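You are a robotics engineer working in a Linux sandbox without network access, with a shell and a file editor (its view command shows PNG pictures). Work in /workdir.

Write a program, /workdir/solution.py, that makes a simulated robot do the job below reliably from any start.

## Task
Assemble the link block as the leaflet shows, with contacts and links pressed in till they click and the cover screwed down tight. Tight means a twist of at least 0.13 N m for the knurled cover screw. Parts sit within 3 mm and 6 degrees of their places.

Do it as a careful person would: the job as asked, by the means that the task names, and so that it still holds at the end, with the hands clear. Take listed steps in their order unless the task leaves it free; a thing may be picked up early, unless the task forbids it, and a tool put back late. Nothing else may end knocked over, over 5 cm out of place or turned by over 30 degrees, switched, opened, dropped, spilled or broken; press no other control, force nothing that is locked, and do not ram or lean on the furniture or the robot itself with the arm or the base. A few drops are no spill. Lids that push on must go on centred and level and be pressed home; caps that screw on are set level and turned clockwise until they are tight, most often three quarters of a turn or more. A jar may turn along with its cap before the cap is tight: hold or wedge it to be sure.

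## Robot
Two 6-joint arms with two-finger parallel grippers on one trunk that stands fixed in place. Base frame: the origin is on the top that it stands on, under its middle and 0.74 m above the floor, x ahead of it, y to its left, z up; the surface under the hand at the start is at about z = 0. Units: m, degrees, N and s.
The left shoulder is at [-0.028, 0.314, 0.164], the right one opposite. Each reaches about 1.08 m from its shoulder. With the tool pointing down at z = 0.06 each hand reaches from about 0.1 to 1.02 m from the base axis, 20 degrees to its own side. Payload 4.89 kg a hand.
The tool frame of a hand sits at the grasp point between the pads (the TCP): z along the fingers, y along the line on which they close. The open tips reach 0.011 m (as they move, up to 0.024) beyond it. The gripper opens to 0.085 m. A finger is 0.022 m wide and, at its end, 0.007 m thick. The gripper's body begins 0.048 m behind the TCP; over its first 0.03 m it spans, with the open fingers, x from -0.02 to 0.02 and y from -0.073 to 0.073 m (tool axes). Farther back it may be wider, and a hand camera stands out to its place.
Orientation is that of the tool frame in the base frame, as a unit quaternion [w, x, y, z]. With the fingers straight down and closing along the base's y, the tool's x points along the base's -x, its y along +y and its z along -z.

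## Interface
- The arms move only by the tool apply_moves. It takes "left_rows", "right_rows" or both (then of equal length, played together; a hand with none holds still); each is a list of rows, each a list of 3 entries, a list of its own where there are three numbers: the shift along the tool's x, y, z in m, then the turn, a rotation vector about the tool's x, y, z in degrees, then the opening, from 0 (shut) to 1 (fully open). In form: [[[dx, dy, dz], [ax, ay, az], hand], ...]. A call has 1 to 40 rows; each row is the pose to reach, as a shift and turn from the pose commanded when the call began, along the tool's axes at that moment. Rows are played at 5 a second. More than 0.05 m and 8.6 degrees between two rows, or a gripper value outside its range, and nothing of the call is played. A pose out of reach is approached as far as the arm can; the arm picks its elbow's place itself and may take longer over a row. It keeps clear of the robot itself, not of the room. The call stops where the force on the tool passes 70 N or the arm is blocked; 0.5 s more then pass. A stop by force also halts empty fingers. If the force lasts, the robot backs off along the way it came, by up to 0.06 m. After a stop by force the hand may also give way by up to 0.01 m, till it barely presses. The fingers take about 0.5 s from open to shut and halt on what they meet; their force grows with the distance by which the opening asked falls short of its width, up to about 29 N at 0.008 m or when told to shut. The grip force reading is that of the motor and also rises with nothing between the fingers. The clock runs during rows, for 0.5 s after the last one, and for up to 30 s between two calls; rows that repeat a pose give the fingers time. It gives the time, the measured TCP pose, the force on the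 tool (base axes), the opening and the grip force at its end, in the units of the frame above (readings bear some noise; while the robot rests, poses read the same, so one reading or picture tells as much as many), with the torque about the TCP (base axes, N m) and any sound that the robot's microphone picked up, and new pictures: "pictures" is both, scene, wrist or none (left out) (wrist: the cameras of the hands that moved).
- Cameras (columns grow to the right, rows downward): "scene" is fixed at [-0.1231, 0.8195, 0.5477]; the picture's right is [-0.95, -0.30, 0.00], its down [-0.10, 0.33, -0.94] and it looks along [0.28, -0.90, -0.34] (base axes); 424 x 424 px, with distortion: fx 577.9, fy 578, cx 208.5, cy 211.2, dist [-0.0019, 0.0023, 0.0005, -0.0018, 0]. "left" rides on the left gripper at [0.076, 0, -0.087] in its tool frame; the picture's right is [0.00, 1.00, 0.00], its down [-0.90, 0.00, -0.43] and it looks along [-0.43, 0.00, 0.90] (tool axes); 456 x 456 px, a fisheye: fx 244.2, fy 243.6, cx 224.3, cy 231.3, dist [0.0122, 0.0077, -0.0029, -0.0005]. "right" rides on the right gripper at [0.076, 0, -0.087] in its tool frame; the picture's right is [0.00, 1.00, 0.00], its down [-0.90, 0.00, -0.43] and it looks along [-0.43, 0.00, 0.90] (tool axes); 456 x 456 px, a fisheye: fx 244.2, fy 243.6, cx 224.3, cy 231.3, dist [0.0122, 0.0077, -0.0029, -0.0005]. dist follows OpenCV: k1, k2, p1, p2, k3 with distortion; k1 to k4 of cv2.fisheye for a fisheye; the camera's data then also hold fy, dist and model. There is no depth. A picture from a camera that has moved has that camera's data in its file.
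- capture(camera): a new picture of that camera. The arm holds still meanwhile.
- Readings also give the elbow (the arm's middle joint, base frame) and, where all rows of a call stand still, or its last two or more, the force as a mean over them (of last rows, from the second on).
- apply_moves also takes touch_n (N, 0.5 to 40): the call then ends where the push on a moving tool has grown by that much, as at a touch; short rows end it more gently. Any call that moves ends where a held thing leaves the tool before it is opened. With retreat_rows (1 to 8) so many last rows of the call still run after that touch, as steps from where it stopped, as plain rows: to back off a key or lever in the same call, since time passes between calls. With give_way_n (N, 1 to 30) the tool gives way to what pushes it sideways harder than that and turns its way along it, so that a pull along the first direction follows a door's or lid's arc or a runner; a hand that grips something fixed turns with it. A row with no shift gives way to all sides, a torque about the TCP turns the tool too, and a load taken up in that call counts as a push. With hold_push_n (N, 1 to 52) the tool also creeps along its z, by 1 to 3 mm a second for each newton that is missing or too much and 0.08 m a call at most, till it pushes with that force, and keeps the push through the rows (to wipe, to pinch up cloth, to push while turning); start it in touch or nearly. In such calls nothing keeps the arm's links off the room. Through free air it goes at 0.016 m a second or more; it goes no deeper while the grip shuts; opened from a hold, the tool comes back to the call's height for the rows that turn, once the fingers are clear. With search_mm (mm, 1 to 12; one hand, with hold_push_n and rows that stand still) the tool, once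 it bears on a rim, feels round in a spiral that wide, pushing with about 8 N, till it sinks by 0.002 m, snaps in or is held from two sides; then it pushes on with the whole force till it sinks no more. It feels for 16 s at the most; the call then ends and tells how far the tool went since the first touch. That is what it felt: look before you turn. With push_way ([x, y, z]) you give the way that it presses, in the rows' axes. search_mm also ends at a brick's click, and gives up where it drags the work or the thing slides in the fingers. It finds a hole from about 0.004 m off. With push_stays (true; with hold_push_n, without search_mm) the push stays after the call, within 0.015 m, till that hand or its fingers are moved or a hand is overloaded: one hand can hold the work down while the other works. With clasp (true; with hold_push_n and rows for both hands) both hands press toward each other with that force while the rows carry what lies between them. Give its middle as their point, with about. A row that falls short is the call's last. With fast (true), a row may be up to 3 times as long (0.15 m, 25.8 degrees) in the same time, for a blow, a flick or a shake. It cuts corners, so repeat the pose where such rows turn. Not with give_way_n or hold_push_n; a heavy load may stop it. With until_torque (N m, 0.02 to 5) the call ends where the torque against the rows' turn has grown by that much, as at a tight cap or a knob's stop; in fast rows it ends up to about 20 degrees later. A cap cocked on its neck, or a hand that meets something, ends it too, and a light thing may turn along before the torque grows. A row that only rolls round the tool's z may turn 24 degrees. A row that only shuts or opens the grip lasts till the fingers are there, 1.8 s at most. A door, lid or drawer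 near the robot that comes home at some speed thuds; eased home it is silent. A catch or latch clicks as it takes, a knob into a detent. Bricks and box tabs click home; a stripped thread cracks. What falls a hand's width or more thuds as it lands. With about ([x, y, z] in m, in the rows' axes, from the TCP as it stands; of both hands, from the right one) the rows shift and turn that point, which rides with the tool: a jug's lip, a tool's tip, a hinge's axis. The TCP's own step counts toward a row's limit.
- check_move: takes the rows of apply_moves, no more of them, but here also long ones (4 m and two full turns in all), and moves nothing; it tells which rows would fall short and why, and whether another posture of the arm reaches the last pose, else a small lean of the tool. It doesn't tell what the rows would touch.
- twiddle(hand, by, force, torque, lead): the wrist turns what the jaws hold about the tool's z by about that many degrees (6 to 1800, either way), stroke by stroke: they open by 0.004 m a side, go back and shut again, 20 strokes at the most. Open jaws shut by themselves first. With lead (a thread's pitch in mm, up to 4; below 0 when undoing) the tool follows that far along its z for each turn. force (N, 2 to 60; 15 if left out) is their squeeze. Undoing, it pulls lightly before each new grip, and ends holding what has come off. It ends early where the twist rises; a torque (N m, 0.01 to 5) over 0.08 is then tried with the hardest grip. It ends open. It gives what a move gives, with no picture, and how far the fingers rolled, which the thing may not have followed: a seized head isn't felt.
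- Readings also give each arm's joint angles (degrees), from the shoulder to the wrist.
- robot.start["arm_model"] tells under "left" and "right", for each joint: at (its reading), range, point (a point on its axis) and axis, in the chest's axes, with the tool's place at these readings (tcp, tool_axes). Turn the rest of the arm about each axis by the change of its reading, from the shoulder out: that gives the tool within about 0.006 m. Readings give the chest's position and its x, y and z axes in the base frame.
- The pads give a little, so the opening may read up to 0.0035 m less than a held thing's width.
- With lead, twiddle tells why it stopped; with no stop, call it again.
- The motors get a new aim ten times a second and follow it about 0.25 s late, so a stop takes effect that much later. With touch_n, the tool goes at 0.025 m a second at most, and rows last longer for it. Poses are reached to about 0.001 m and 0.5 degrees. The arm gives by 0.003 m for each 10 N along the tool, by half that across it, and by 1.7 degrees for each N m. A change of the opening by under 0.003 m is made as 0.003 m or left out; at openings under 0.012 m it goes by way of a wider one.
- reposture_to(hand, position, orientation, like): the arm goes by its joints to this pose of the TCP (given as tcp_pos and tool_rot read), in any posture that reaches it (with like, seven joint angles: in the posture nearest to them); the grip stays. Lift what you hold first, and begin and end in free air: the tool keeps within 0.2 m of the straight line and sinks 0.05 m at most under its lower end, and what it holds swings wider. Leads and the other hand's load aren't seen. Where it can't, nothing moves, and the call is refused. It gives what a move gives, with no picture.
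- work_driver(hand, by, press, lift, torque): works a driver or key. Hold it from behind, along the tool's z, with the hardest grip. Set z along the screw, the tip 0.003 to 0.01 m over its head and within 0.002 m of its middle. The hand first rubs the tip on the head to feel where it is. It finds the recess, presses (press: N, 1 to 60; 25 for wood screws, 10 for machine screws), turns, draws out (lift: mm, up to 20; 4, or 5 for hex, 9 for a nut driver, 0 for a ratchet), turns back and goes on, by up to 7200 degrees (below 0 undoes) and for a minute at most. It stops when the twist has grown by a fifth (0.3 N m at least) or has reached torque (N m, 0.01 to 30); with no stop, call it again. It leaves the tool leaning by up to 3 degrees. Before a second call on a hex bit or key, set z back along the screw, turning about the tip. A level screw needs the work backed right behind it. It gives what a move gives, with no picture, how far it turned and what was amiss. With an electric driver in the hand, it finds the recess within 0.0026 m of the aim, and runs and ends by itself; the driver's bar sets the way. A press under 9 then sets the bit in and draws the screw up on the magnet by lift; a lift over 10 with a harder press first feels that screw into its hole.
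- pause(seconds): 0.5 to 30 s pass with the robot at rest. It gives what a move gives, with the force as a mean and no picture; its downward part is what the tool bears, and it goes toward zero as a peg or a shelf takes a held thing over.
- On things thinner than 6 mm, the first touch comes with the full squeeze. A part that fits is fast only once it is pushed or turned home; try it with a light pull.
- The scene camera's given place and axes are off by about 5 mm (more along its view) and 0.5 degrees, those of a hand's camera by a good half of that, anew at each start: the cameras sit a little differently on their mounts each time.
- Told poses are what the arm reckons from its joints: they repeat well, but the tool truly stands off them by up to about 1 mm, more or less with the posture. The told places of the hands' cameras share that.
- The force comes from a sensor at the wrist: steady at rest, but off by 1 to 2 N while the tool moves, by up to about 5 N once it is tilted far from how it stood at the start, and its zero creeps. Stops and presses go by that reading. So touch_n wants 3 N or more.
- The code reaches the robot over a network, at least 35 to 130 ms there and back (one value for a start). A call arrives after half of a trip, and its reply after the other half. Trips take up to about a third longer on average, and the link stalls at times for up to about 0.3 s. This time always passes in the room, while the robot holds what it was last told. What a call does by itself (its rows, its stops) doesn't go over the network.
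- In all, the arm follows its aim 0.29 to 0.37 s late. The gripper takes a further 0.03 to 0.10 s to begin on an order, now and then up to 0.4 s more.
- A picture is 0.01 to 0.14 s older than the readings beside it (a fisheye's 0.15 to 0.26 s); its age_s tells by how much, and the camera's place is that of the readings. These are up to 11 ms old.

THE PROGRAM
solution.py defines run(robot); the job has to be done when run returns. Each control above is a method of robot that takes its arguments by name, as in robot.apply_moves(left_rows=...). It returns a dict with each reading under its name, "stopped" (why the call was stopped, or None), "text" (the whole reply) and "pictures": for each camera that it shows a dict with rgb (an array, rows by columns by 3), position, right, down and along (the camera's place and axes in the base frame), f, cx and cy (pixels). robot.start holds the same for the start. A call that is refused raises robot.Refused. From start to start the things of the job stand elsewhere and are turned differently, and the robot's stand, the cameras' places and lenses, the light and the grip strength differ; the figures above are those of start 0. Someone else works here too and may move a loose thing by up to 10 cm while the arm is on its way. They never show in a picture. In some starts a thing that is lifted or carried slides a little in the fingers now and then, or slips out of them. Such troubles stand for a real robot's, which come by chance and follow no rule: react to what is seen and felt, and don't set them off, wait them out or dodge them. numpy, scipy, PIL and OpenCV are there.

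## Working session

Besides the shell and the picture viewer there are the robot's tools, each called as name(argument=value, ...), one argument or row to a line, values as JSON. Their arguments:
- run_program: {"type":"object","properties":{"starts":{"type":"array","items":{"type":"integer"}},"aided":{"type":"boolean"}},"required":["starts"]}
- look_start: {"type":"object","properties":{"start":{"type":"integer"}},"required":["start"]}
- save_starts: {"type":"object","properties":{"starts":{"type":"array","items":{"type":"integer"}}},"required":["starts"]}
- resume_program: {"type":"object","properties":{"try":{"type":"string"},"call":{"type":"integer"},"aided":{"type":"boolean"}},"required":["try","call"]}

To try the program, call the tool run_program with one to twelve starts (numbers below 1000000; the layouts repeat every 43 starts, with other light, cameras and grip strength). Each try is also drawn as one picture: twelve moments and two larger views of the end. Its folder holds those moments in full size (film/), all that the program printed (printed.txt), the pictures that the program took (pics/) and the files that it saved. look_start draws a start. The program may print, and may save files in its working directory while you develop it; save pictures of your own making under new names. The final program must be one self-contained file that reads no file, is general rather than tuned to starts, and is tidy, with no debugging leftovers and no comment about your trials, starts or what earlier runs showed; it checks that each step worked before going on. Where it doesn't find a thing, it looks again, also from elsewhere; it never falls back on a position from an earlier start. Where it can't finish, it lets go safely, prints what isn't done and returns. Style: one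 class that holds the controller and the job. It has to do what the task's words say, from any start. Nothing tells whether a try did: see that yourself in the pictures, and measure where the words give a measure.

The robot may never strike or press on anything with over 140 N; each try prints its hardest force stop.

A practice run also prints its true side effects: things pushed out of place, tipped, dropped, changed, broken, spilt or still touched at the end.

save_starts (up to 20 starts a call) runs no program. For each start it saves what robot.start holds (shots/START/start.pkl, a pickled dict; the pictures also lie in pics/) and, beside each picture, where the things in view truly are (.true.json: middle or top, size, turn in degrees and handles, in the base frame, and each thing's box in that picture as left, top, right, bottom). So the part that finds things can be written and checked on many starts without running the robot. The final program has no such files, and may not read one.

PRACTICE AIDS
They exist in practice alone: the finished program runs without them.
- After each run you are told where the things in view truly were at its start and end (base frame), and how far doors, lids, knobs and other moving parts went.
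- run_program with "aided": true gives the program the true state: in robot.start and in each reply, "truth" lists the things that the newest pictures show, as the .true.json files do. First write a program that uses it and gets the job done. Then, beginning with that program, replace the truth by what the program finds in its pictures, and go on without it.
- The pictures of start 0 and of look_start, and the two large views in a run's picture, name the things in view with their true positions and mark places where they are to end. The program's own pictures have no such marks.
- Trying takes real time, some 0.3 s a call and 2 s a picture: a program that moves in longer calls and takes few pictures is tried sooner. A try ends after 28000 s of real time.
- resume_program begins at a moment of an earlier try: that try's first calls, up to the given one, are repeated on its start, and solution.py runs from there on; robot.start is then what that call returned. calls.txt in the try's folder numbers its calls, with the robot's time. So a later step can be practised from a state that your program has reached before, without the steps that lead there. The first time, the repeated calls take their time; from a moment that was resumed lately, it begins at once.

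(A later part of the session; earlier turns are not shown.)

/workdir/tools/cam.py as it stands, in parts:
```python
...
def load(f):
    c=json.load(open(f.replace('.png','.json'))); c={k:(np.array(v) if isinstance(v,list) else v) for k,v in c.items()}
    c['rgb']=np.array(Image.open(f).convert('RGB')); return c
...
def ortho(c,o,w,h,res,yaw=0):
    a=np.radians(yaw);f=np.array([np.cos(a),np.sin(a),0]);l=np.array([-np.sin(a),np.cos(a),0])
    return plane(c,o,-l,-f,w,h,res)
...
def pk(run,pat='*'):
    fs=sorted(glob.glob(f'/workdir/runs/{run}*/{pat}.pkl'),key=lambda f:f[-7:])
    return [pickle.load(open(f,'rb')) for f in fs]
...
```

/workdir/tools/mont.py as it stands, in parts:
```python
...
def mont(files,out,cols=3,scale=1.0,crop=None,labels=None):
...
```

View /workdir/v/a.png

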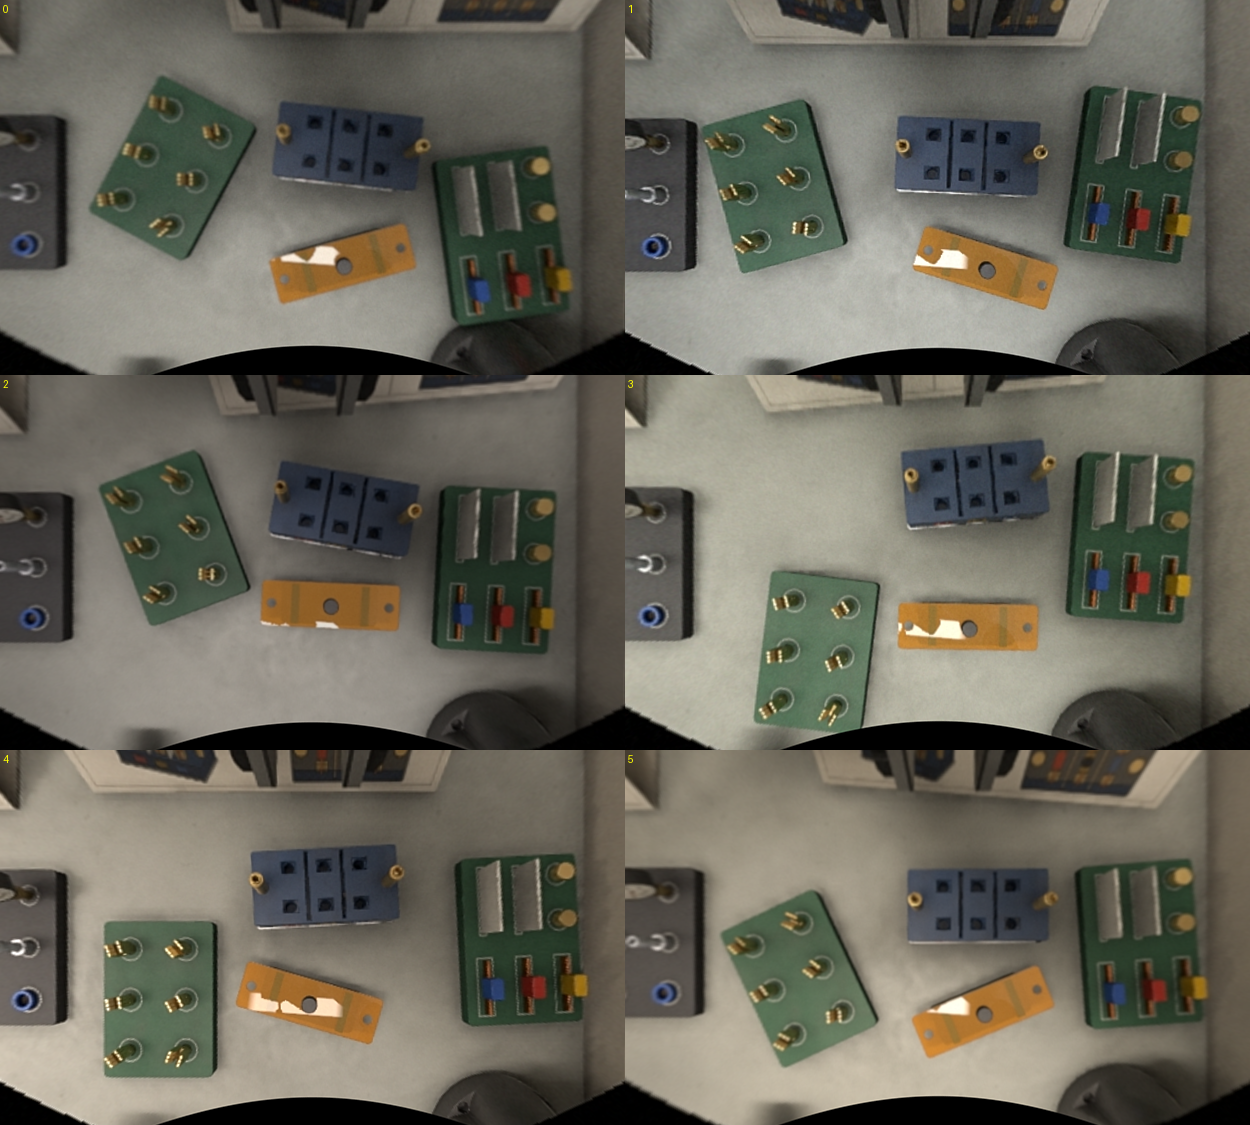

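```bash
cd /workdir; python3 - <<'EOF'
import sys; sys.path.insert(0,'tools')
from cam import *; from mont import mont
print(set((c['f'],c['cx'],c['cy']) for c in [load(f'shots/{s}/pics/000_left.png') for s in range(40)]))
ims=[];lab=[]
for s in (1,3,7,12,18,23):
    for p in pk(f'017_start{s}/../017_start{s}','ctop*')[:6] if 0 else [pickle.load(open(f,'rb')) for f in sorted(glob.glob(f'runs/017_start{s}/ctop*'))]:
        c=p['pic'];t=min([t for t in p['r']['truth'] if 'fork' in t['name']],key=lambda t:np.hypot(*(c['position'][:2]-t['centre'][:2])))
        ims.append(ortho(c,t['centre'][:2]+[0.044],0.045,0.045,0.00025,t['yaw']+90));lab.append(f"{s} {t['yaw']}")
mont(ims,'v/a.png',6,1.0,labels=lab)
EOF
```

```text
{(244.2, 224.3, 231.3)}
```

View /workdir/v/a.png

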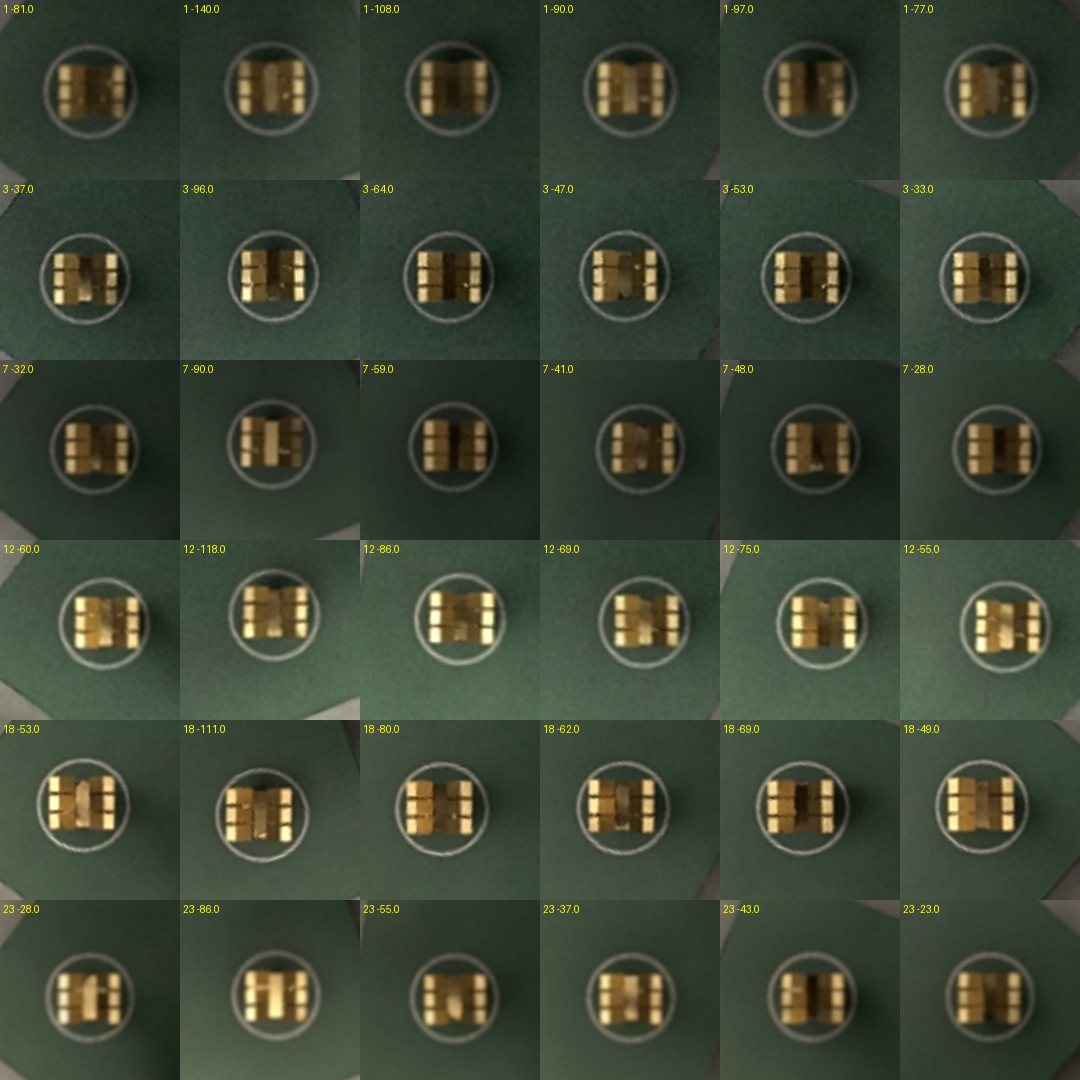

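```bash
cd /workdir; cat >> tools/cam.py <<'EOF'
def ld(run,pat): return [pickle.load(open(f,'rb')) for f in sorted(glob.glob(f'/workdir/runs/{run}/{pat}*.pkl'),key=lambda f:f[-7:])]
def th(p,n): return [t for t in p['r']['truth'] if n in t['name'] and t['centre'][1]<0.07]
EOF
python3 - <<'EOF'
import sys; sys.path.insert(0,'tools')
from cam import *; from mont import mont
ims=[];lab=[]
for s in (3,7):
    p=ld(f'017_start{s}','ltray')[0]; t=[t for t in th(p,'kit board') if t['centre'][1]<-0.36][0]; print(t)
    ims.append(ortho(p['pic'],t['centre'][:2]+[0.016],0.16,0.22,0.0004,t['yaw']+90))
    p=ld(f'017_start{s}','bladepre')[0]
    ims.append(p['pic']['rgb'])
    p=ld(f'017_start{s}','ctray')[0]; t=[t for t in th(p,'kit board') if t['centre'][1]>-0.1][0]; print(t)
    ims.append(ortho(p['pic'],t['centre'][:2]+[0.016],0.16,0.22,0.0004,t['yaw']+90))
mont(ims,'v/a.png',3,1.0)
EOF
```

```text
{'name': 'green kit board', 'centre': [0.318, -0.439, 0.008], 'size': [0.136, 0.2, 0.016], 'yaw': -98.0, 'tilt': 0, 'foot_top_z': [0.0, 0.016]}
{'name': 'green kit board', 'centre': [0.303, 0.0, 0.008], 'size': [0.13, 0.186, 0.016], 'yaw': -74.0, 'tilt': 0, 'foot_top_z': [0.0, 0.016]}
{'name': 'green kit board', 'centre': [0.291, -0.426, 0.008], 'size': [0.136, 0.2, 0.016], 'yaw': -93.0, 'tilt': 0, 'foot_top_z': [0.0, 0.016]}
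{'name': 'green kit board', 'centre': [0.329, -0.031, 0.008], 'size': [0.13, 0.186, 0.016], 'yaw': -69.0, 'tilt': 0, 'foot_top_z': [0.0, 0.016]}
```

View /workdir/v/a.png

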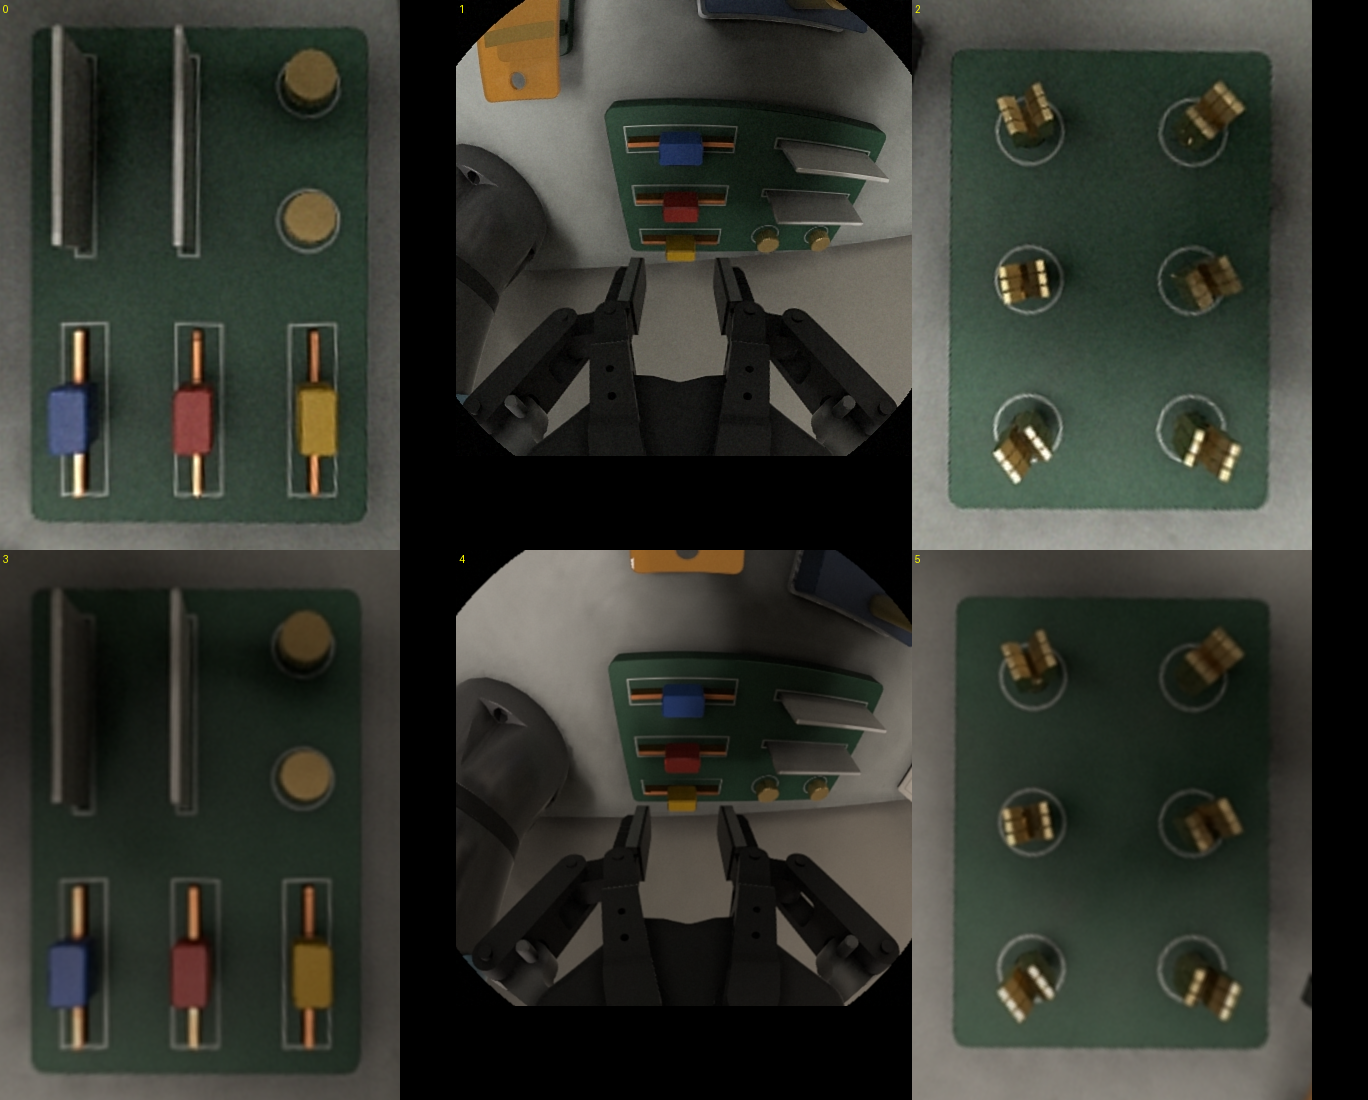

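```bash
cd /workdir; mkdir -p dev; cat > dev/vis.py <<'EOF'
import cv2
import numpy as np
from scipy.optimize import least_squares
from scipy.spatial.transform import Rotation

RIM, FOOT, HOLE, LINE, AMBER, KNOB = range(6)
CHANNEL = np.array([[1/3, 1/3, 1/3]] * 4 + [[-.7, 0, .7], [.7, 0, -.7]])

def turn(yaw):
    a = np.radians(yaw)
    return np.array([[np.cos(a), -np.sin(a)], [np.sin(a), np.cos(a)]])

def box(x, y, length, width, z, kind, margin=2.5, pitch=4):
    edges = []
    for axis, half, span in ((0, length / 2, width / 2), (1, width / 2, length / 2)):
        if span <= margin: continue
        for t in np.linspace(margin - span, span - margin, int(2 * span / pitch) + 1):
            for s in (-1, 1):
                edges.append([x + s * half, y + t, z, s, 0, kind] if axis == 0 else [x + t, y + s * half, z, 0, s, kind])
    return edges

def ring(x, y, diameter, z, kind):
    return [[x + diameter / 2 * np.cos(a), y + diameter / 2 * np.sin(a), z, np.cos(a), np.sin(a), kind]
            for a in np.linspace(0, 2 * np.pi, 20, endpoint=False)]

def models(g=None):
    G = dict(bl=84, bw=164, bz=33, sx=14.6, sy=18, lw=4.6, cl=186, cw=130, cr=26, tl=200, tw=136, kl=68, kw=18, rl=80, rw=8, sr=24, vl=54, vw=164, vz=26, kn=18, tz=16, lx=-52, bx=50, s1=24, s2=78, sy0=-44, b1=4, b2=46)
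    G.update(g or {}); globals().update({'_' + k: v for k, v in G.items()})
    base = box(0, 0, _bl, _bw, _bz, RIM, 5)
    for x in (-22, 22):
        for y in (-40, 0, 40): base += box(x, y, _sx, _sy, _bz, HOLE, 3)
    for y in (-20, 20): base += box(0, y, 77, _lw, _bz, HOLE, 3, 5)
    ct = box(0, 0, _cl, _cw, _tz, RIM, 8, 6) + box(0, 0, _cl, _cw, 0, FOOT, 8, 6)
    for x in (-60, 0, 60):
        for y in (-33, 33): ct += ring(x, y, _cr, _tz, LINE)
    lt = box(0, 0, _tl, _tw, _tz, RIM, 8, 6) + box(0, 0, _tl, _tw, 0, FOOT, 8, 6)
    for y in (-46, 0, 46): lt += box(_lx, y, _kl, _kw, _tz, LINE)
    for y in (_b1, _b2): lt += box(_bx, y, _rl, _rw, _tz, LINE, pitch=6)
    for x in (_s1, _s2): lt += ring(x, _sy0, _sr, _tz, LINE)
    cv = box(0, 0, _vl, _vw, _vz, AMBER, 6) + ring(0, 0, _kn, 41, KNOB)
    return {k: np.array(v, float) * [1e-3, 1e-3, 1e-3, 1, 1, 1] for k, v in dict(base=base, ctray=ct, ltray=lt, cover=cv).items()}

def view(pic, mount, grey):
    u, _, v = np.linalg.svd(np.stack([pic['right'], pic['down'], pic['along']], 1))
    axes = u @ v
    c = dict(pic, place=pic['position'] + axes @ mount[:3] * 1e-3,
                axes=axes @ Rotation.from_rotvec(mount[3:6], degrees=True).as_matrix())
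    if len(mount) > 6: c.update(f=pic['f'] * (1 + mount[6] / 100), fy=pic['fy'] * (1 + mount[6] / 100))
    if grey is not None: c['image'] = (pic['rgb'] / grey).astype(np.float32)
    return c

def project(cam, points):
    x, y, z = np.moveaxis((points - cam['place']) @ cam['axes'], -1, 0)
    r = np.hypot(x, y) + 1e-12
    t = np.arctan2(r, z)
    k = cam['dist']
    s = t * (1 + k[0] * t**2 + k[1] * t**4 + k[2] * t**6 + k[3] * t**8) / r
    return np.stack([cam['cx'] + cam['f'] * x * s, cam['cy'] + cam['fy'] * y * s], -1)

def free(cam, px):
    return (np.hypot(px[..., 0] - cam['cx'], px[..., 1] - cam['cy']) < 255) & (px > 3).all(-1) & (px[..., 0] < 452) & (px[..., 1] < 252)

def sample(cam, px):
    px = px.astype(np.float32)
    return cv2.remap(cam['image'], px[..., 0], px[..., 1], cv2.INTER_CUBIC, borderMode=cv2.BORDER_REPLICATE)

def placed(model, pose):
    return np.c_[model[:, :2] @ turn(pose[2]).T + pose[:2], model[:, 2]]

def profiles(cam, model, pose, reach):
    points = placed(model, pose)
    out = np.c_[model[:, 3:5] @ turn(pose[2]).T, np.zeros(len(model))]
    px = project(cam, points)
    facing = ((cam['place'] - points) * out).sum(1) > 0
    kind = model[:, 5].astype(int)
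    keep = free(cam, px) & ~(facing & (kind == RIM)) & ~(~facing & (kind == FOOT))
    if keep.sum() < 25: return None
    points, out, px, kind = points[keep], out[keep], px[keep], kind[keep]
    along = project(cam, points + np.cross(out, [0, 0, 1e-4])) - px
    along /= np.linalg.norm(along, axis=1)[:, None]
    normal = along[:, ::-1] * [-1, 1]
    normal *= np.sign((normal * (project(cam, points + out * 1e-4) - px)).sum(1))[:, None]
    s = np.arange(-reach - 2, reach + 2.01, 0.25)
    line = px[:, None] + s[:, None] * normal[:, None]
    colour = sum(sample(cam, line + k * along[:, None]) for k in (-1.2, 0, 1.2)) / 3
    level = (colour * CHANNEL[kind][:, None]).sum(2)
    step = level[:, 12:-4] - level[:, 4:-12]
    ridge = 2 * (level[:, 8:-8] - np.maximum(level[:, :-16], level[:, 16:]) * .5 - (level[:, :-16] + level[:, 16:]) * .25)
    return model[keep], px, normal, np.where((kind == LINE)[:, None], ridge, step)

def peaks(cam, model, pose, reach):
    found = profiles(cam, model, pose, reach)
    if found is None: return None
    model, px, normal, answer = found
    i = np.argmax(answer, 1)
    rows = np.arange(len(i))
    j = np.clip(i, 1, answer.shape[1] - 2)
    a, b, c = answer[rows, j - 1], answer[rows, j], answer[rows, j + 1]
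    offset = (j + np.clip(0.5 * (a - c) / np.minimum(a - 2 * b + c, -1e-9), -1, 1)) / 4 - reach
    ok = (i == j) & (b > 0.035)
    return model[ok], (px + offset[:, None] * normal)[ok], normal[ok], len(ok)

def misfit(cam, found, pose):
    return ((project(cam, placed(found[0], pose)) - found[1]) * found[2]).sum(1)

def fit(cam, model, pose):
    pose = np.array(pose, float)
    for shift, swing in ((8e-3, 4), (2e-3, 1)):
        found = profiles(cam, model, pose, 20)
        if found is None: return pose, 0, 0
        answer = np.clip(found[3] / 0.1, 0, 1) ** 2 * .5 + np.clip(found[3] / 0.5, 0, 1)
        answer = cv2.GaussianBlur(answer, (0, 0), shift * 300, sigmaY=0.01)
        slope = np.stack([misfit(cam, found, pose + d) for d in np.diag([shift, shift, swing]) / 100]) * 100
        grid = np.stack(np.meshgrid(*[np.linspace(-1, 1, n) for n in (17, 17, 9)]), -1).reshape(-1, 3)
        index = np.clip(np.rint((grid @ slope + 20) * 4).astype(int), 0, answer.shape[1] - 1)
        pose += grid[answer[np.arange(len(answer)), index].sum(1).argmax()] * [shift, shift, swing]
    for reach in (2, 1.5):
        found = peaks(cam, model, pose, reach)
        if found is None or len(found[0]) < 15: return pose, 0, 0
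        pose = least_squares(lambda p: misfit(cam, found, p), pose, loss='cauchy', f_scale=0.4, x_scale=[1e-3, 1e-3, 1]).x
    good = (np.abs(misfit(cam, found, pose)) < 0.8).sum()
    return pose, good / found[3], found[3] / len(model)

def top_view(cam, centre, size, res, yaw=0):
    u, v = [(np.arange(int(s / res) | 1) - int(s / res) // 2) * res for s in size]
    xy = np.stack(np.meshgrid(u, v, indexing='ij'), -1) @ turn(yaw).T + centre[:2]
    px = project(cam, np.dstack([xy, np.full(xy.shape[:2], centre[2])]))
    return sample(cam, px), free(cam, px), xy

def hue(image, name):
    r, g, b = np.moveaxis(np.log(np.maximum(image, 0) + 0.04), -1, 0)
    return {'green': np.minimum(g - r - 0.12, g - b - 0.02) * 10, 'blue': np.minimum(b - r - 0.25, b - g - 0.12) * 10,
            'amber': np.minimum(r - b - 0.7, r - g - 0.25) * 10}[name].clip(-1, 1)

def rectangles(score, size, res, count):
    n = int(np.hypot(*size) / res / 2) + 6
    grid = np.stack(np.meshgrid(*[np.arange(-n, n + 1) * res] * 2, indexing='ij'), -1)
    yaws = np.arange(-90, 90, 3.)
    maps = []
    for yaw in yaws:
        gap = (np.abs(grid @ turn(yaw)) - np.array(size) / 2).max(-1)
        kernel = (gap < 0) * (1 + (gap > -0.008)) - 1. * ((gap >= 0) & (gap < 0.008))
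        maps.append(cv2.filter2D(score, -1, (kernel / np.abs(kernel).sum()).astype(np.float32), borderType=cv2.BORDER_CONSTANT))
    best, which = np.max(maps, 0), np.argmax(maps, 0)
    out = []
    for _ in range(count):
        i, j = np.unravel_index(best.argmax(), best.shape)
        out.append((i, j, yaws[which[i, j]], best[i, j]))
        cv2.circle(best, (int(j), int(i)), int(min(size) / res * .7), -9, -1)
    return out

LOOKS = dict(base=('blue', (.084, .164), .033), ctray=('green', (.186, .13), .012), ltray=('green', (.2, .136), .012), cover=('amber', (.054, .164), .026))
def search(cam, M, name):
    colour, size, z = LOOKS[name]
    image, seen, xy = top_view(cam, np.array([0.32, -0.22, z]), (0.56, 0.8), 0.0025)
    res = []
    for i, j, yaw, s in rectangles((hue(image, colour) * seen).astype(np.float32), size, 0.0025, 2):
        if s < 0.1: continue
        for flip in ((0, 180) if name == 'ltray' else (0,)):
            res.append(fit(cam, M[name], [*xy[i, j], yaw + flip]) + (s,))
    return sorted(res, key=lambda r: -r[1])
EOF
cat > dev/t1.py <<'EOF'
import sys,time; sys.path[:0]=['tools','dev']
from cam import ld,th
from vis import *
M=models(); np.set_printoptions(precision=2,suppress=True,linewidth=200)
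def tp(p,name):
    if name=='base': t=th(p,'base')
    elif name=='cover': t=th(p,'amber')
    else: t=[t for t in th(p,'kit board') if abs(t['size'][1]-(0.2 if name=='ltray' else 0.186))<0.003]
    return np.r_[t[0]['centre'][:2],t[0]['yaw']+90] if t else np.full(3,np.nan)
def getgrey(p):
    c=view(p['pic'],np.zeros(6),np.ones(3)); im,seen,_=top_view(c,np.array([.3,-.2,0]),(.36,.6),.004)
    v=im[seen]; l=v.mean(1); return np.median(v[l>np.percentile(l,50)],0)
if __name__=='__main__':
  for s in (1,3,7,12,18,23):
    p=ld(f'017_start{s}','over')[0]; grey=getgrey(p); c=view(p['pic'],np.zeros(6),grey); print(s,grey)
    for n in M:
        t=time.time(); r=search(c,M,n)
        print('  ',n,(r[0][0]-tp(p,n))*[1e3,1e3,1],[np.round(x[1:],2).tolist() for x in r],round(time.time()-t,2))
EOF
python3 dev/t1.py
```

```text
1 [134.33 125.87 116.32]
   base [ 2.57  0.57 -0.43] [[0.88, 0.86, 0.8], [0.25, 0.79, 0.29]] 0.28
   ctray [nan nan nan] [[0.89, 0.68, 0.65], [0.36, 0.68, 0.29]] 0.26
   ltray [nan nan nan] [[0.65, 0.75, 0.31], [0.39, 0.75, 0.31], [0.22, 0.76, 0.58], [0.22, 0.76, 0.58]] 0.37
   cover [ 3.06  0.77 -0.01] [[0.93, 1.0, 0.26]] 0.21
3 [146.24 142.89 134.5 ]
   base [-2.71 -0.35  0.23] [[0.91, 0.86, 0.77], [0.23, 0.79, 0.25]] 0.25
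   ctray [nan nan nan] [[0.89, 0.68, 0.68], [0.37, 0.68, 0.32]] 0.27
   ltray [nan nan nan] [[0.76, 0.76, 0.35], [0.46, 0.76, 0.35], [0.36, 0.76, 0.57], [0.3, 0.76, 0.57]] 0.38
   cover [-0.84  0.87 -0.03] [[0.88, 1.0, 0.38], [0.47, 1.0, 0.16]] 0.23
7 [136.23 124.46 115.9 ]
   base [-0.79  2.27 -0.09] [[0.74, 0.86, 0.74], [0.23, 0.79, 0.25]] 0.3
   ctray [nan nan nan] [[0.52, 0.68, 0.71], [0.29, 0.68, 0.31]] 0.31
   ltray [nan nan nan] [[0.61, 0.76, 0.38], [0.33, 0.76, 0.38], [0.26, 0.76, 0.55], [0.22, 0.76, 0.55]] 0.39
   cover [ 2.23  3.86 -0.26] [[0.64, 1.0, 0.29]] 0.22
12 [170.25 167.44 151.14]
   base [4.09 2.   0.01] [[0.93, 0.86, 0.75], [0.28, 0.79, 0.25]] 0.26
   ctray [nan nan nan] [[0.89, 0.64, 0.61], [0.33, 0.68, 0.28]] 0.29
   ltray [nan nan nan] [[0.74, 0.76, 0.32], [0.4, 0.76, 0.32], [0.28, 0.66, 0.52], [0.27, 0.67, 0.52]] 0.36
   cover [4.97 4.13 0.07] [[0.86, 1.0, 0.49], [0.58, 1.0, 0.19]] 0.22
18 [157.9  145.23 129.03]
   base [-2.11 -0.26  0.09] [[0.88, 0.86, 0.81], [0.25, 0.86, 0.28]] 0.25
   ctray [nan nan nan] [[0.8, 0.68, 0.6], [0.32, 0.68, 0.31]] 0.28
   ltray [nan nan nan] [[0.69, 0.76, 0.3], [0.38, 0.76, 0.3], [0.29, 0.75, 0.56], [0.27, 0.76, 0.56]] 0.36
   cover [-3.59  0.35 -0.03] [[0.92, 1.0, 0.37], [0.54, 1.0, 0.14]] 0.22
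23 [160.33 148.84 130.7 ]
   base [ 0.85 -4.11  0.42] [[0.72, 0.86, 0.71], [0.27, 0.79, 0.23]] 0.25
   ctray [nan nan nan] [[0.42, 0.68, 0.65], [0.3, 0.68, 0.24]] 0.27
   ltray [nan nan nan] [[0.59, 0.76, 0.31], [0.3, 0.76, 0.31], [0.26, 0.76, 0.48], [0.21, 0.76, 0.48]] 0.36
   cover [ 4.91 -2.03 -0.83] [[0.63, 1.0, 0.33]] 0.22
```

```bash
cd /workdir; cat > dev/t2.py <<'EOF'
from t1 import *
def calib(Ps,grey,pose,M,freez=False,freef=False):
    x=np.zeros(11); x[7:10]=pose*[1e3,1e3,1]
    def mod(x,m): m=m.copy(); m[:,2]+=x[10]*1e-3; return m
    fs=[]
    for p in Ps:
        c=view(p['pic'],x[:7],grey); q,a,b=fit(c,M['base'],pose); fs.append(peaks(c,M['base'],q,1.5))
    for it in range(2):
        def res(x): return np.concatenate([misfit(view(p['pic'],x[:7],None),(mod(x,f[0]),)+f[1:],x[7:10]*[1e-3,1e-3,1]) for p,f in zip(Ps,fs)]+[x[:3]/6,x[3:6]/.6,[x[6]*(1 if freef else 1e3),x[10]*(0.01 if freez else 1e3)]])
        r=least_squares(res,x,loss='cauchy',f_scale=0.4); x=r.x
    return x,np.median(abs(r.fun))
if __name__=='__main__':
  out={}
  for s in (1,3,7,12,18,23):
    p=ld(f'017_start{s}','over')[0]; grey=getgrey(p); c=view(p['pic'],np.zeros(6),grey)
    pose=search(c,M,'base')[0][0]; Ps=ld(f'017_start{s}','base')
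    for fz,ff in((1,1),(1,0),(0,0)):
        x,m=calib(Ps,grey,pose,M,fz,ff); print(s,x[:7],x[7:10]-tp(p,'base')*[1e3,1e3,1],x[10:],round(m,2))
    out[s]=(x[:6],grey)
    print('   views',[((fit(view(p['pic'],x[:6],grey),M['base'],pose)[0]*[1e3,1e3,1]-x[7:10]).round(1).tolist()) for p in Ps])
  import pickle; pickle.dump(out,open('dev/cal.pkl','wb'))
EOF
PYTHONPATH=dev python3 dev/t2.py
```

```text
Traceback (most recent call last):
  File "/workdir/dev/t2.py", line 1, in <module>
    from t1 import *
  File "/workdir/dev/t1.py", line 2, in <module>
    from cam import ld,th
  File "/workdir/tools/cam.py", line 1, in <module>
    import numpy as np, json, cv2
ModuleNotFoundError: No module named 'cv2'
```

```bash
cd /workdir; python3 dev/t2.py
```

```text
1 [ 0.25 -3.65 -1.09 -0.47  0.12  0.31  0.27] [ 0.47  1.6  -0.67] [0.78] 0.31
1 [ 0.23 -3.69 -0.56 -0.49  0.12  0.31  0.  ] [ 0.47  1.59 -0.67] [0.79] 0.31
1 [ 0.1  -3.9   0.17 -0.43  0.16  0.3   0.  ] [ 0.41  1.59 -0.67] [0.] 0.32
   views [[0.1, -0.1, 0.1], [0.1, 0.0, 0.0], [0.1, -0.0, -0.0], [-0.2, 0.1, 0.0], [-0.0, 0.0, -0.0], [-0.4, 0.1, 0.1]]
3 [-0.33 -1.57 -1.44 -0.52  0.31 -0.09 -0.13] [-1.69  0.35  0.46] [-0.79] 0.28
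3 [-0.32 -1.54 -1.69 -0.51  0.3  -0.1  -0.  ] [-1.69  0.35  0.47] [-0.8] 0.28
3 [-0.1  -1.15 -2.37 -0.51  0.26 -0.13 -0.  ] [-1.6   0.37  0.49] [-0.] 0.28
   views [[-0.1, -0.0, -0.0], [0.1, -0.2, 0.1], [-0.3, 0.0, -0.1], [0.2, 0.0, 0.1], [-0.1, 0.3, -0.0], [0.3, 0.1, -0.1]]
7 [-2.79 -0.04 -5.48 -0.29  0.24  0.28  0.03] [ 0.08  0.68 -0.37] [0.58] 0.25
7 [-2.79 -0.05 -5.41 -0.3   0.24  0.28  0.  ] [ 0.08  0.68 -0.37] [0.58] 0.25
7 [-2.97  0.04 -4.95 -0.2   0.28  0.29  0.  ] [-0.    0.67 -0.34] [0.] 0.27
   views [[-0.1, 0.0, -0.1], [-0.1, 0.1, -0.1], [0.0, -0.0, -0.1], [-0.3, 0.0, -0.2], [-0.2, -0.4, -0.1], [-0.0, -0.0, 0.1]]
12 [-2.58 -2.26 -4.27 -0.1   0.23 -0.31  0.35] [1.76 0.01 0.39] [0.49] 0.27
12 [-2.58 -2.27 -3.55 -0.1   0.22 -0.31  0.  ] [1.76 0.01 0.39] [0.5] 0.27
12 [-2.69 -2.3  -3.05 -0.05  0.26 -0.33  0.  ] [1.72 0.01 0.42] [0.] 0.27
   views [[0.0, 0.1, 0.0], [-0.0, -0.2, 0.1], [0.1, -0.1, -0.0], [-0.1, 0.3, -0.2], [0.1, -0.6, 0.0], [-0.1, 0.0, -0.1]]
18 [-1.49  0.04  3.34 -0.26  0.13 -0.09  0.18] [-0.49 -0.78  0.16] [-0.59] 0.24
18 [-1.5   0.02  3.69 -0.27  0.14 -0.09  0.  ] [-0.49 -0.78  0.16] [-0.58] 0.25
18 [-1.24  0.24  3.09 -0.29  0.07 -0.11 -0.  ] [-0.41 -0.76  0.15] [-0.] 0.25
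   views [[-0.4, -0.0, -0.1], [-0.2, 0.1, 0.0], [-0.1, 0.1, 0.0], [0.3, -0.2, 0.0], [-0.1, 0.1, -0.1], [0.2, 0.1, 0.1]]
23 [ 1.41  0.59 -2.09 -0.19  0.32  0.49 -1.45] [ 1.12 -1.11 -0.07] [-0.68] 0.26
23 [ 1.67  0.96 -4.94 -0.07  0.26  0.42 -0.  ] [ 1.12 -1.11 -0.01] [-0.73] 0.26
23 [ 1.88  1.07 -5.43 -0.13  0.2   0.43 -0.  ] [ 1.24 -1.1  -0.05] [-0.] 0.26
   views [[-0.0, 0.2, 0.1], [-0.3, -0.3, 0.1], [-0.3, 0.0, 0.1], [-0.3, 0.1, -0.2], [-0.1, 0.3, -0.1], [0.2, 0.1, 0.0]]
```

```bash
cd /workdir; cat > dev/t3.py <<'EOF'
from t2 import *
import pickle
cal={}
for s in (1,3,7,12,18,23):
    p=ld(f'017_start{s}','over')[0]; grey=getgrey(p); c=view(p['pic'],np.zeros(6),grey)
    pose=search(c,M,'base')[0][0]; x,m=calib(ld(f'017_start{s}','base'),grey,pose,M,1,0); cal[s]=(x,grey)
pickle.dump(cal,open('dev/cal.pkl','wb'))
def cam(p,s):
    x,grey=cal[s]; c=view(p['pic'],x[:6],grey); c['place']=c['place']-[0,0,x[10]*1e-3]; return c
for name,pats,G in (('base',['base'],dict(bl=84,bw=164,sx=14.6,sy=18,lw=4.6)),('ctray',['ctray','ctop','cpre'],dict(cl=186,cw=130,cr=26,tz=16)),('ltray',['ltray','bladepre','screwpre','barpre'],dict(tl=200,tw=136,kl=68,kw=18,rl=80,rw=8,sr=24,lx=-52,bx=50,s1=24,s2=78,sy0=-44,b1=4,b2=46,tz=16)),('cover',['cover'],dict(vl=54,vw=164,vz=26,kn=18))):
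    obs=[]; m=np.c_[M[name],np.arange(len(M[name]))]
    for s in cal:
        p0=search(cam(ld(f'017_start{s}','over')[0],s),M,name)[0][0]
        for pat in pats:
            row=[]
            for p in ld(f'017_start{s}',pat):
                c=cam(p,s); q,a,b=fit(c,M[name],p0); row.append(np.r_[(q-p0)*[1e3,1e3,1],a].round(1).tolist()); obs.append((c,peaks(c,m,q,1.5),q))
            if s in (7,23) and name!='base': print(name,s,pat,row)
    K=list(G); g0=np.array([G[k] for k in K],float); m0=models(G)[name]
    J=[]
    for k in K:
        mm=models({**G,k:G[k]+1e-3})[name]; J.append((mm-m0)*1e3)
    J=np.array(J)
    def res(x):
        mm=m0+np.tensordot(x[:len(K)],J,1)
        return np.concatenate([misfit(c,(mm[f[0][:,6].astype(int)],)+f[1:],q+x[len(K)+3*i:len(K)+3*i+3]*[1e-3,1e-3,1]) for i,(c,f,q) in enumerate(obs)])
    r=least_squares(res,np.zeros(len(K)+3*len(obs)),loss='cauchy',f_scale=.4,max_nfev=15)
    print(name,dict(zip(K,(g0+r.x[:len(K)]).round(1).tolist())),np.median(abs(r.fun)))
EOF
python3 dev/t3.py
```

```text
base {'bl': 83.9, 'bw': 163.6, 'sx': 14.7, 'sy': 18.0, 'lw': 4.8} 0.2883042469187703
ctray 7 ctray [[-1.8, 0.4, -0.1, 0.8]]
ctray 7 ctop [[-1.7, 0.2, -0.1, 0.6], [-1.0, 0.4, -0.1, 0.5], [-1.9, 0.5, -0.0, 0.7], [-0.5, -0.2, -0.2, 0.5], [-1.9, 0.8, -0.1, 0.8], [-1.5, 1.0, -0.1, 0.5]]
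ctray 7 cpre [[-1.3, 0.1, 0.0, 0.8], [-2.1, 0.2, 0.0, 0.6], [-2.1, 0.9, -0.1, 0.7]]
ctray 23 ctray [[-1.4, 0.0, -0.1, 0.7]]
ctray 23 ctop [[-1.2, -0.1, -0.0, 0.6], [-0.9, -0.2, -0.1, 0.6], [-1.6, -0.0, -0.0, 0.7], [-1.1, 0.0, -0.2, 0.5], [-1.5, 0.2, -0.1, 0.8], [-1.2, 0.2, -0.3, 0.5]]
ctray 23 cpre [[-0.5, 0.3, -0.0, 0.8], [-1.5, 0.0, -0.0, 0.6], [-1.1, 0.1, -0.1, 0.7]]
ctray {'cl': 185.6, 'cw': 129.9, 'cr': 26.5, 'tz': 15.8} 0.19971335194507073
ltray 7 ltray [[-0.4, -0.4, 0.6, 0.7]]
ltray 7 bladepre [[-0.6, -1.1, 0.4, 0.6], [-0.3, -1.4, 0.5, 0.6], [-1.1, -1.1, 0.4, 0.6]]
ltray 7 screwpre [[0.3, -1.3, 0.4, 0.5], [0.9, -0.7, 0.3, 0.5]]
ltray 7 barpre [[-0.0, -0.6, 0.3, 0.6], [0.0, -0.9, 0.5, 0.7]]
ltray 23 ltray [[-0.5, 0.3, 0.5, 0.7]]
ltray 23 bladepre [[-0.8, -1.4, 0.3, 0.6], [-0.5, -1.1, 0.5, 0.6], [-0.6, -1.8, 0.3, 0.6]]
ltray 23 screwpre [[-0.2, -1.2, 0.4, 0.5], [-0.2, -0.8, 0.4, 0.5]]
ltray 23 barpre [[-0.2, 0.1, 0.4, 0.6], [0.0, -0.3, 0.4, 0.6]]
ltray {'tl': 201.2, 'tw': 136.0, 'kl': 68.6, 'kw': 18.6, 'rl': 80.9, 'rw': 7.8, 'sr': 24.5, 'lx': -52.6, 'bx': 49.7, 's1': 23.5, 's2': 77.6, 'sy0': -44.3, 'b1': 3.8, 'b2': 46.1, 'tz': 15.8} 0.2075674969539666
cover 7 cover [[-1.6, -0.7, -0.2, 0.6], [-2.0, -1.1, -0.2, 0.7]]
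cover 23 cover [[-1.7, -0.3, 0.2, 0.6], [-1.3, -2.2, 0.3, 0.7]]
cover {'vl': 53.2, 'vw': 162.3, 'vz': 27.2, 'kn': 17.7} 0.13302662824179667
```

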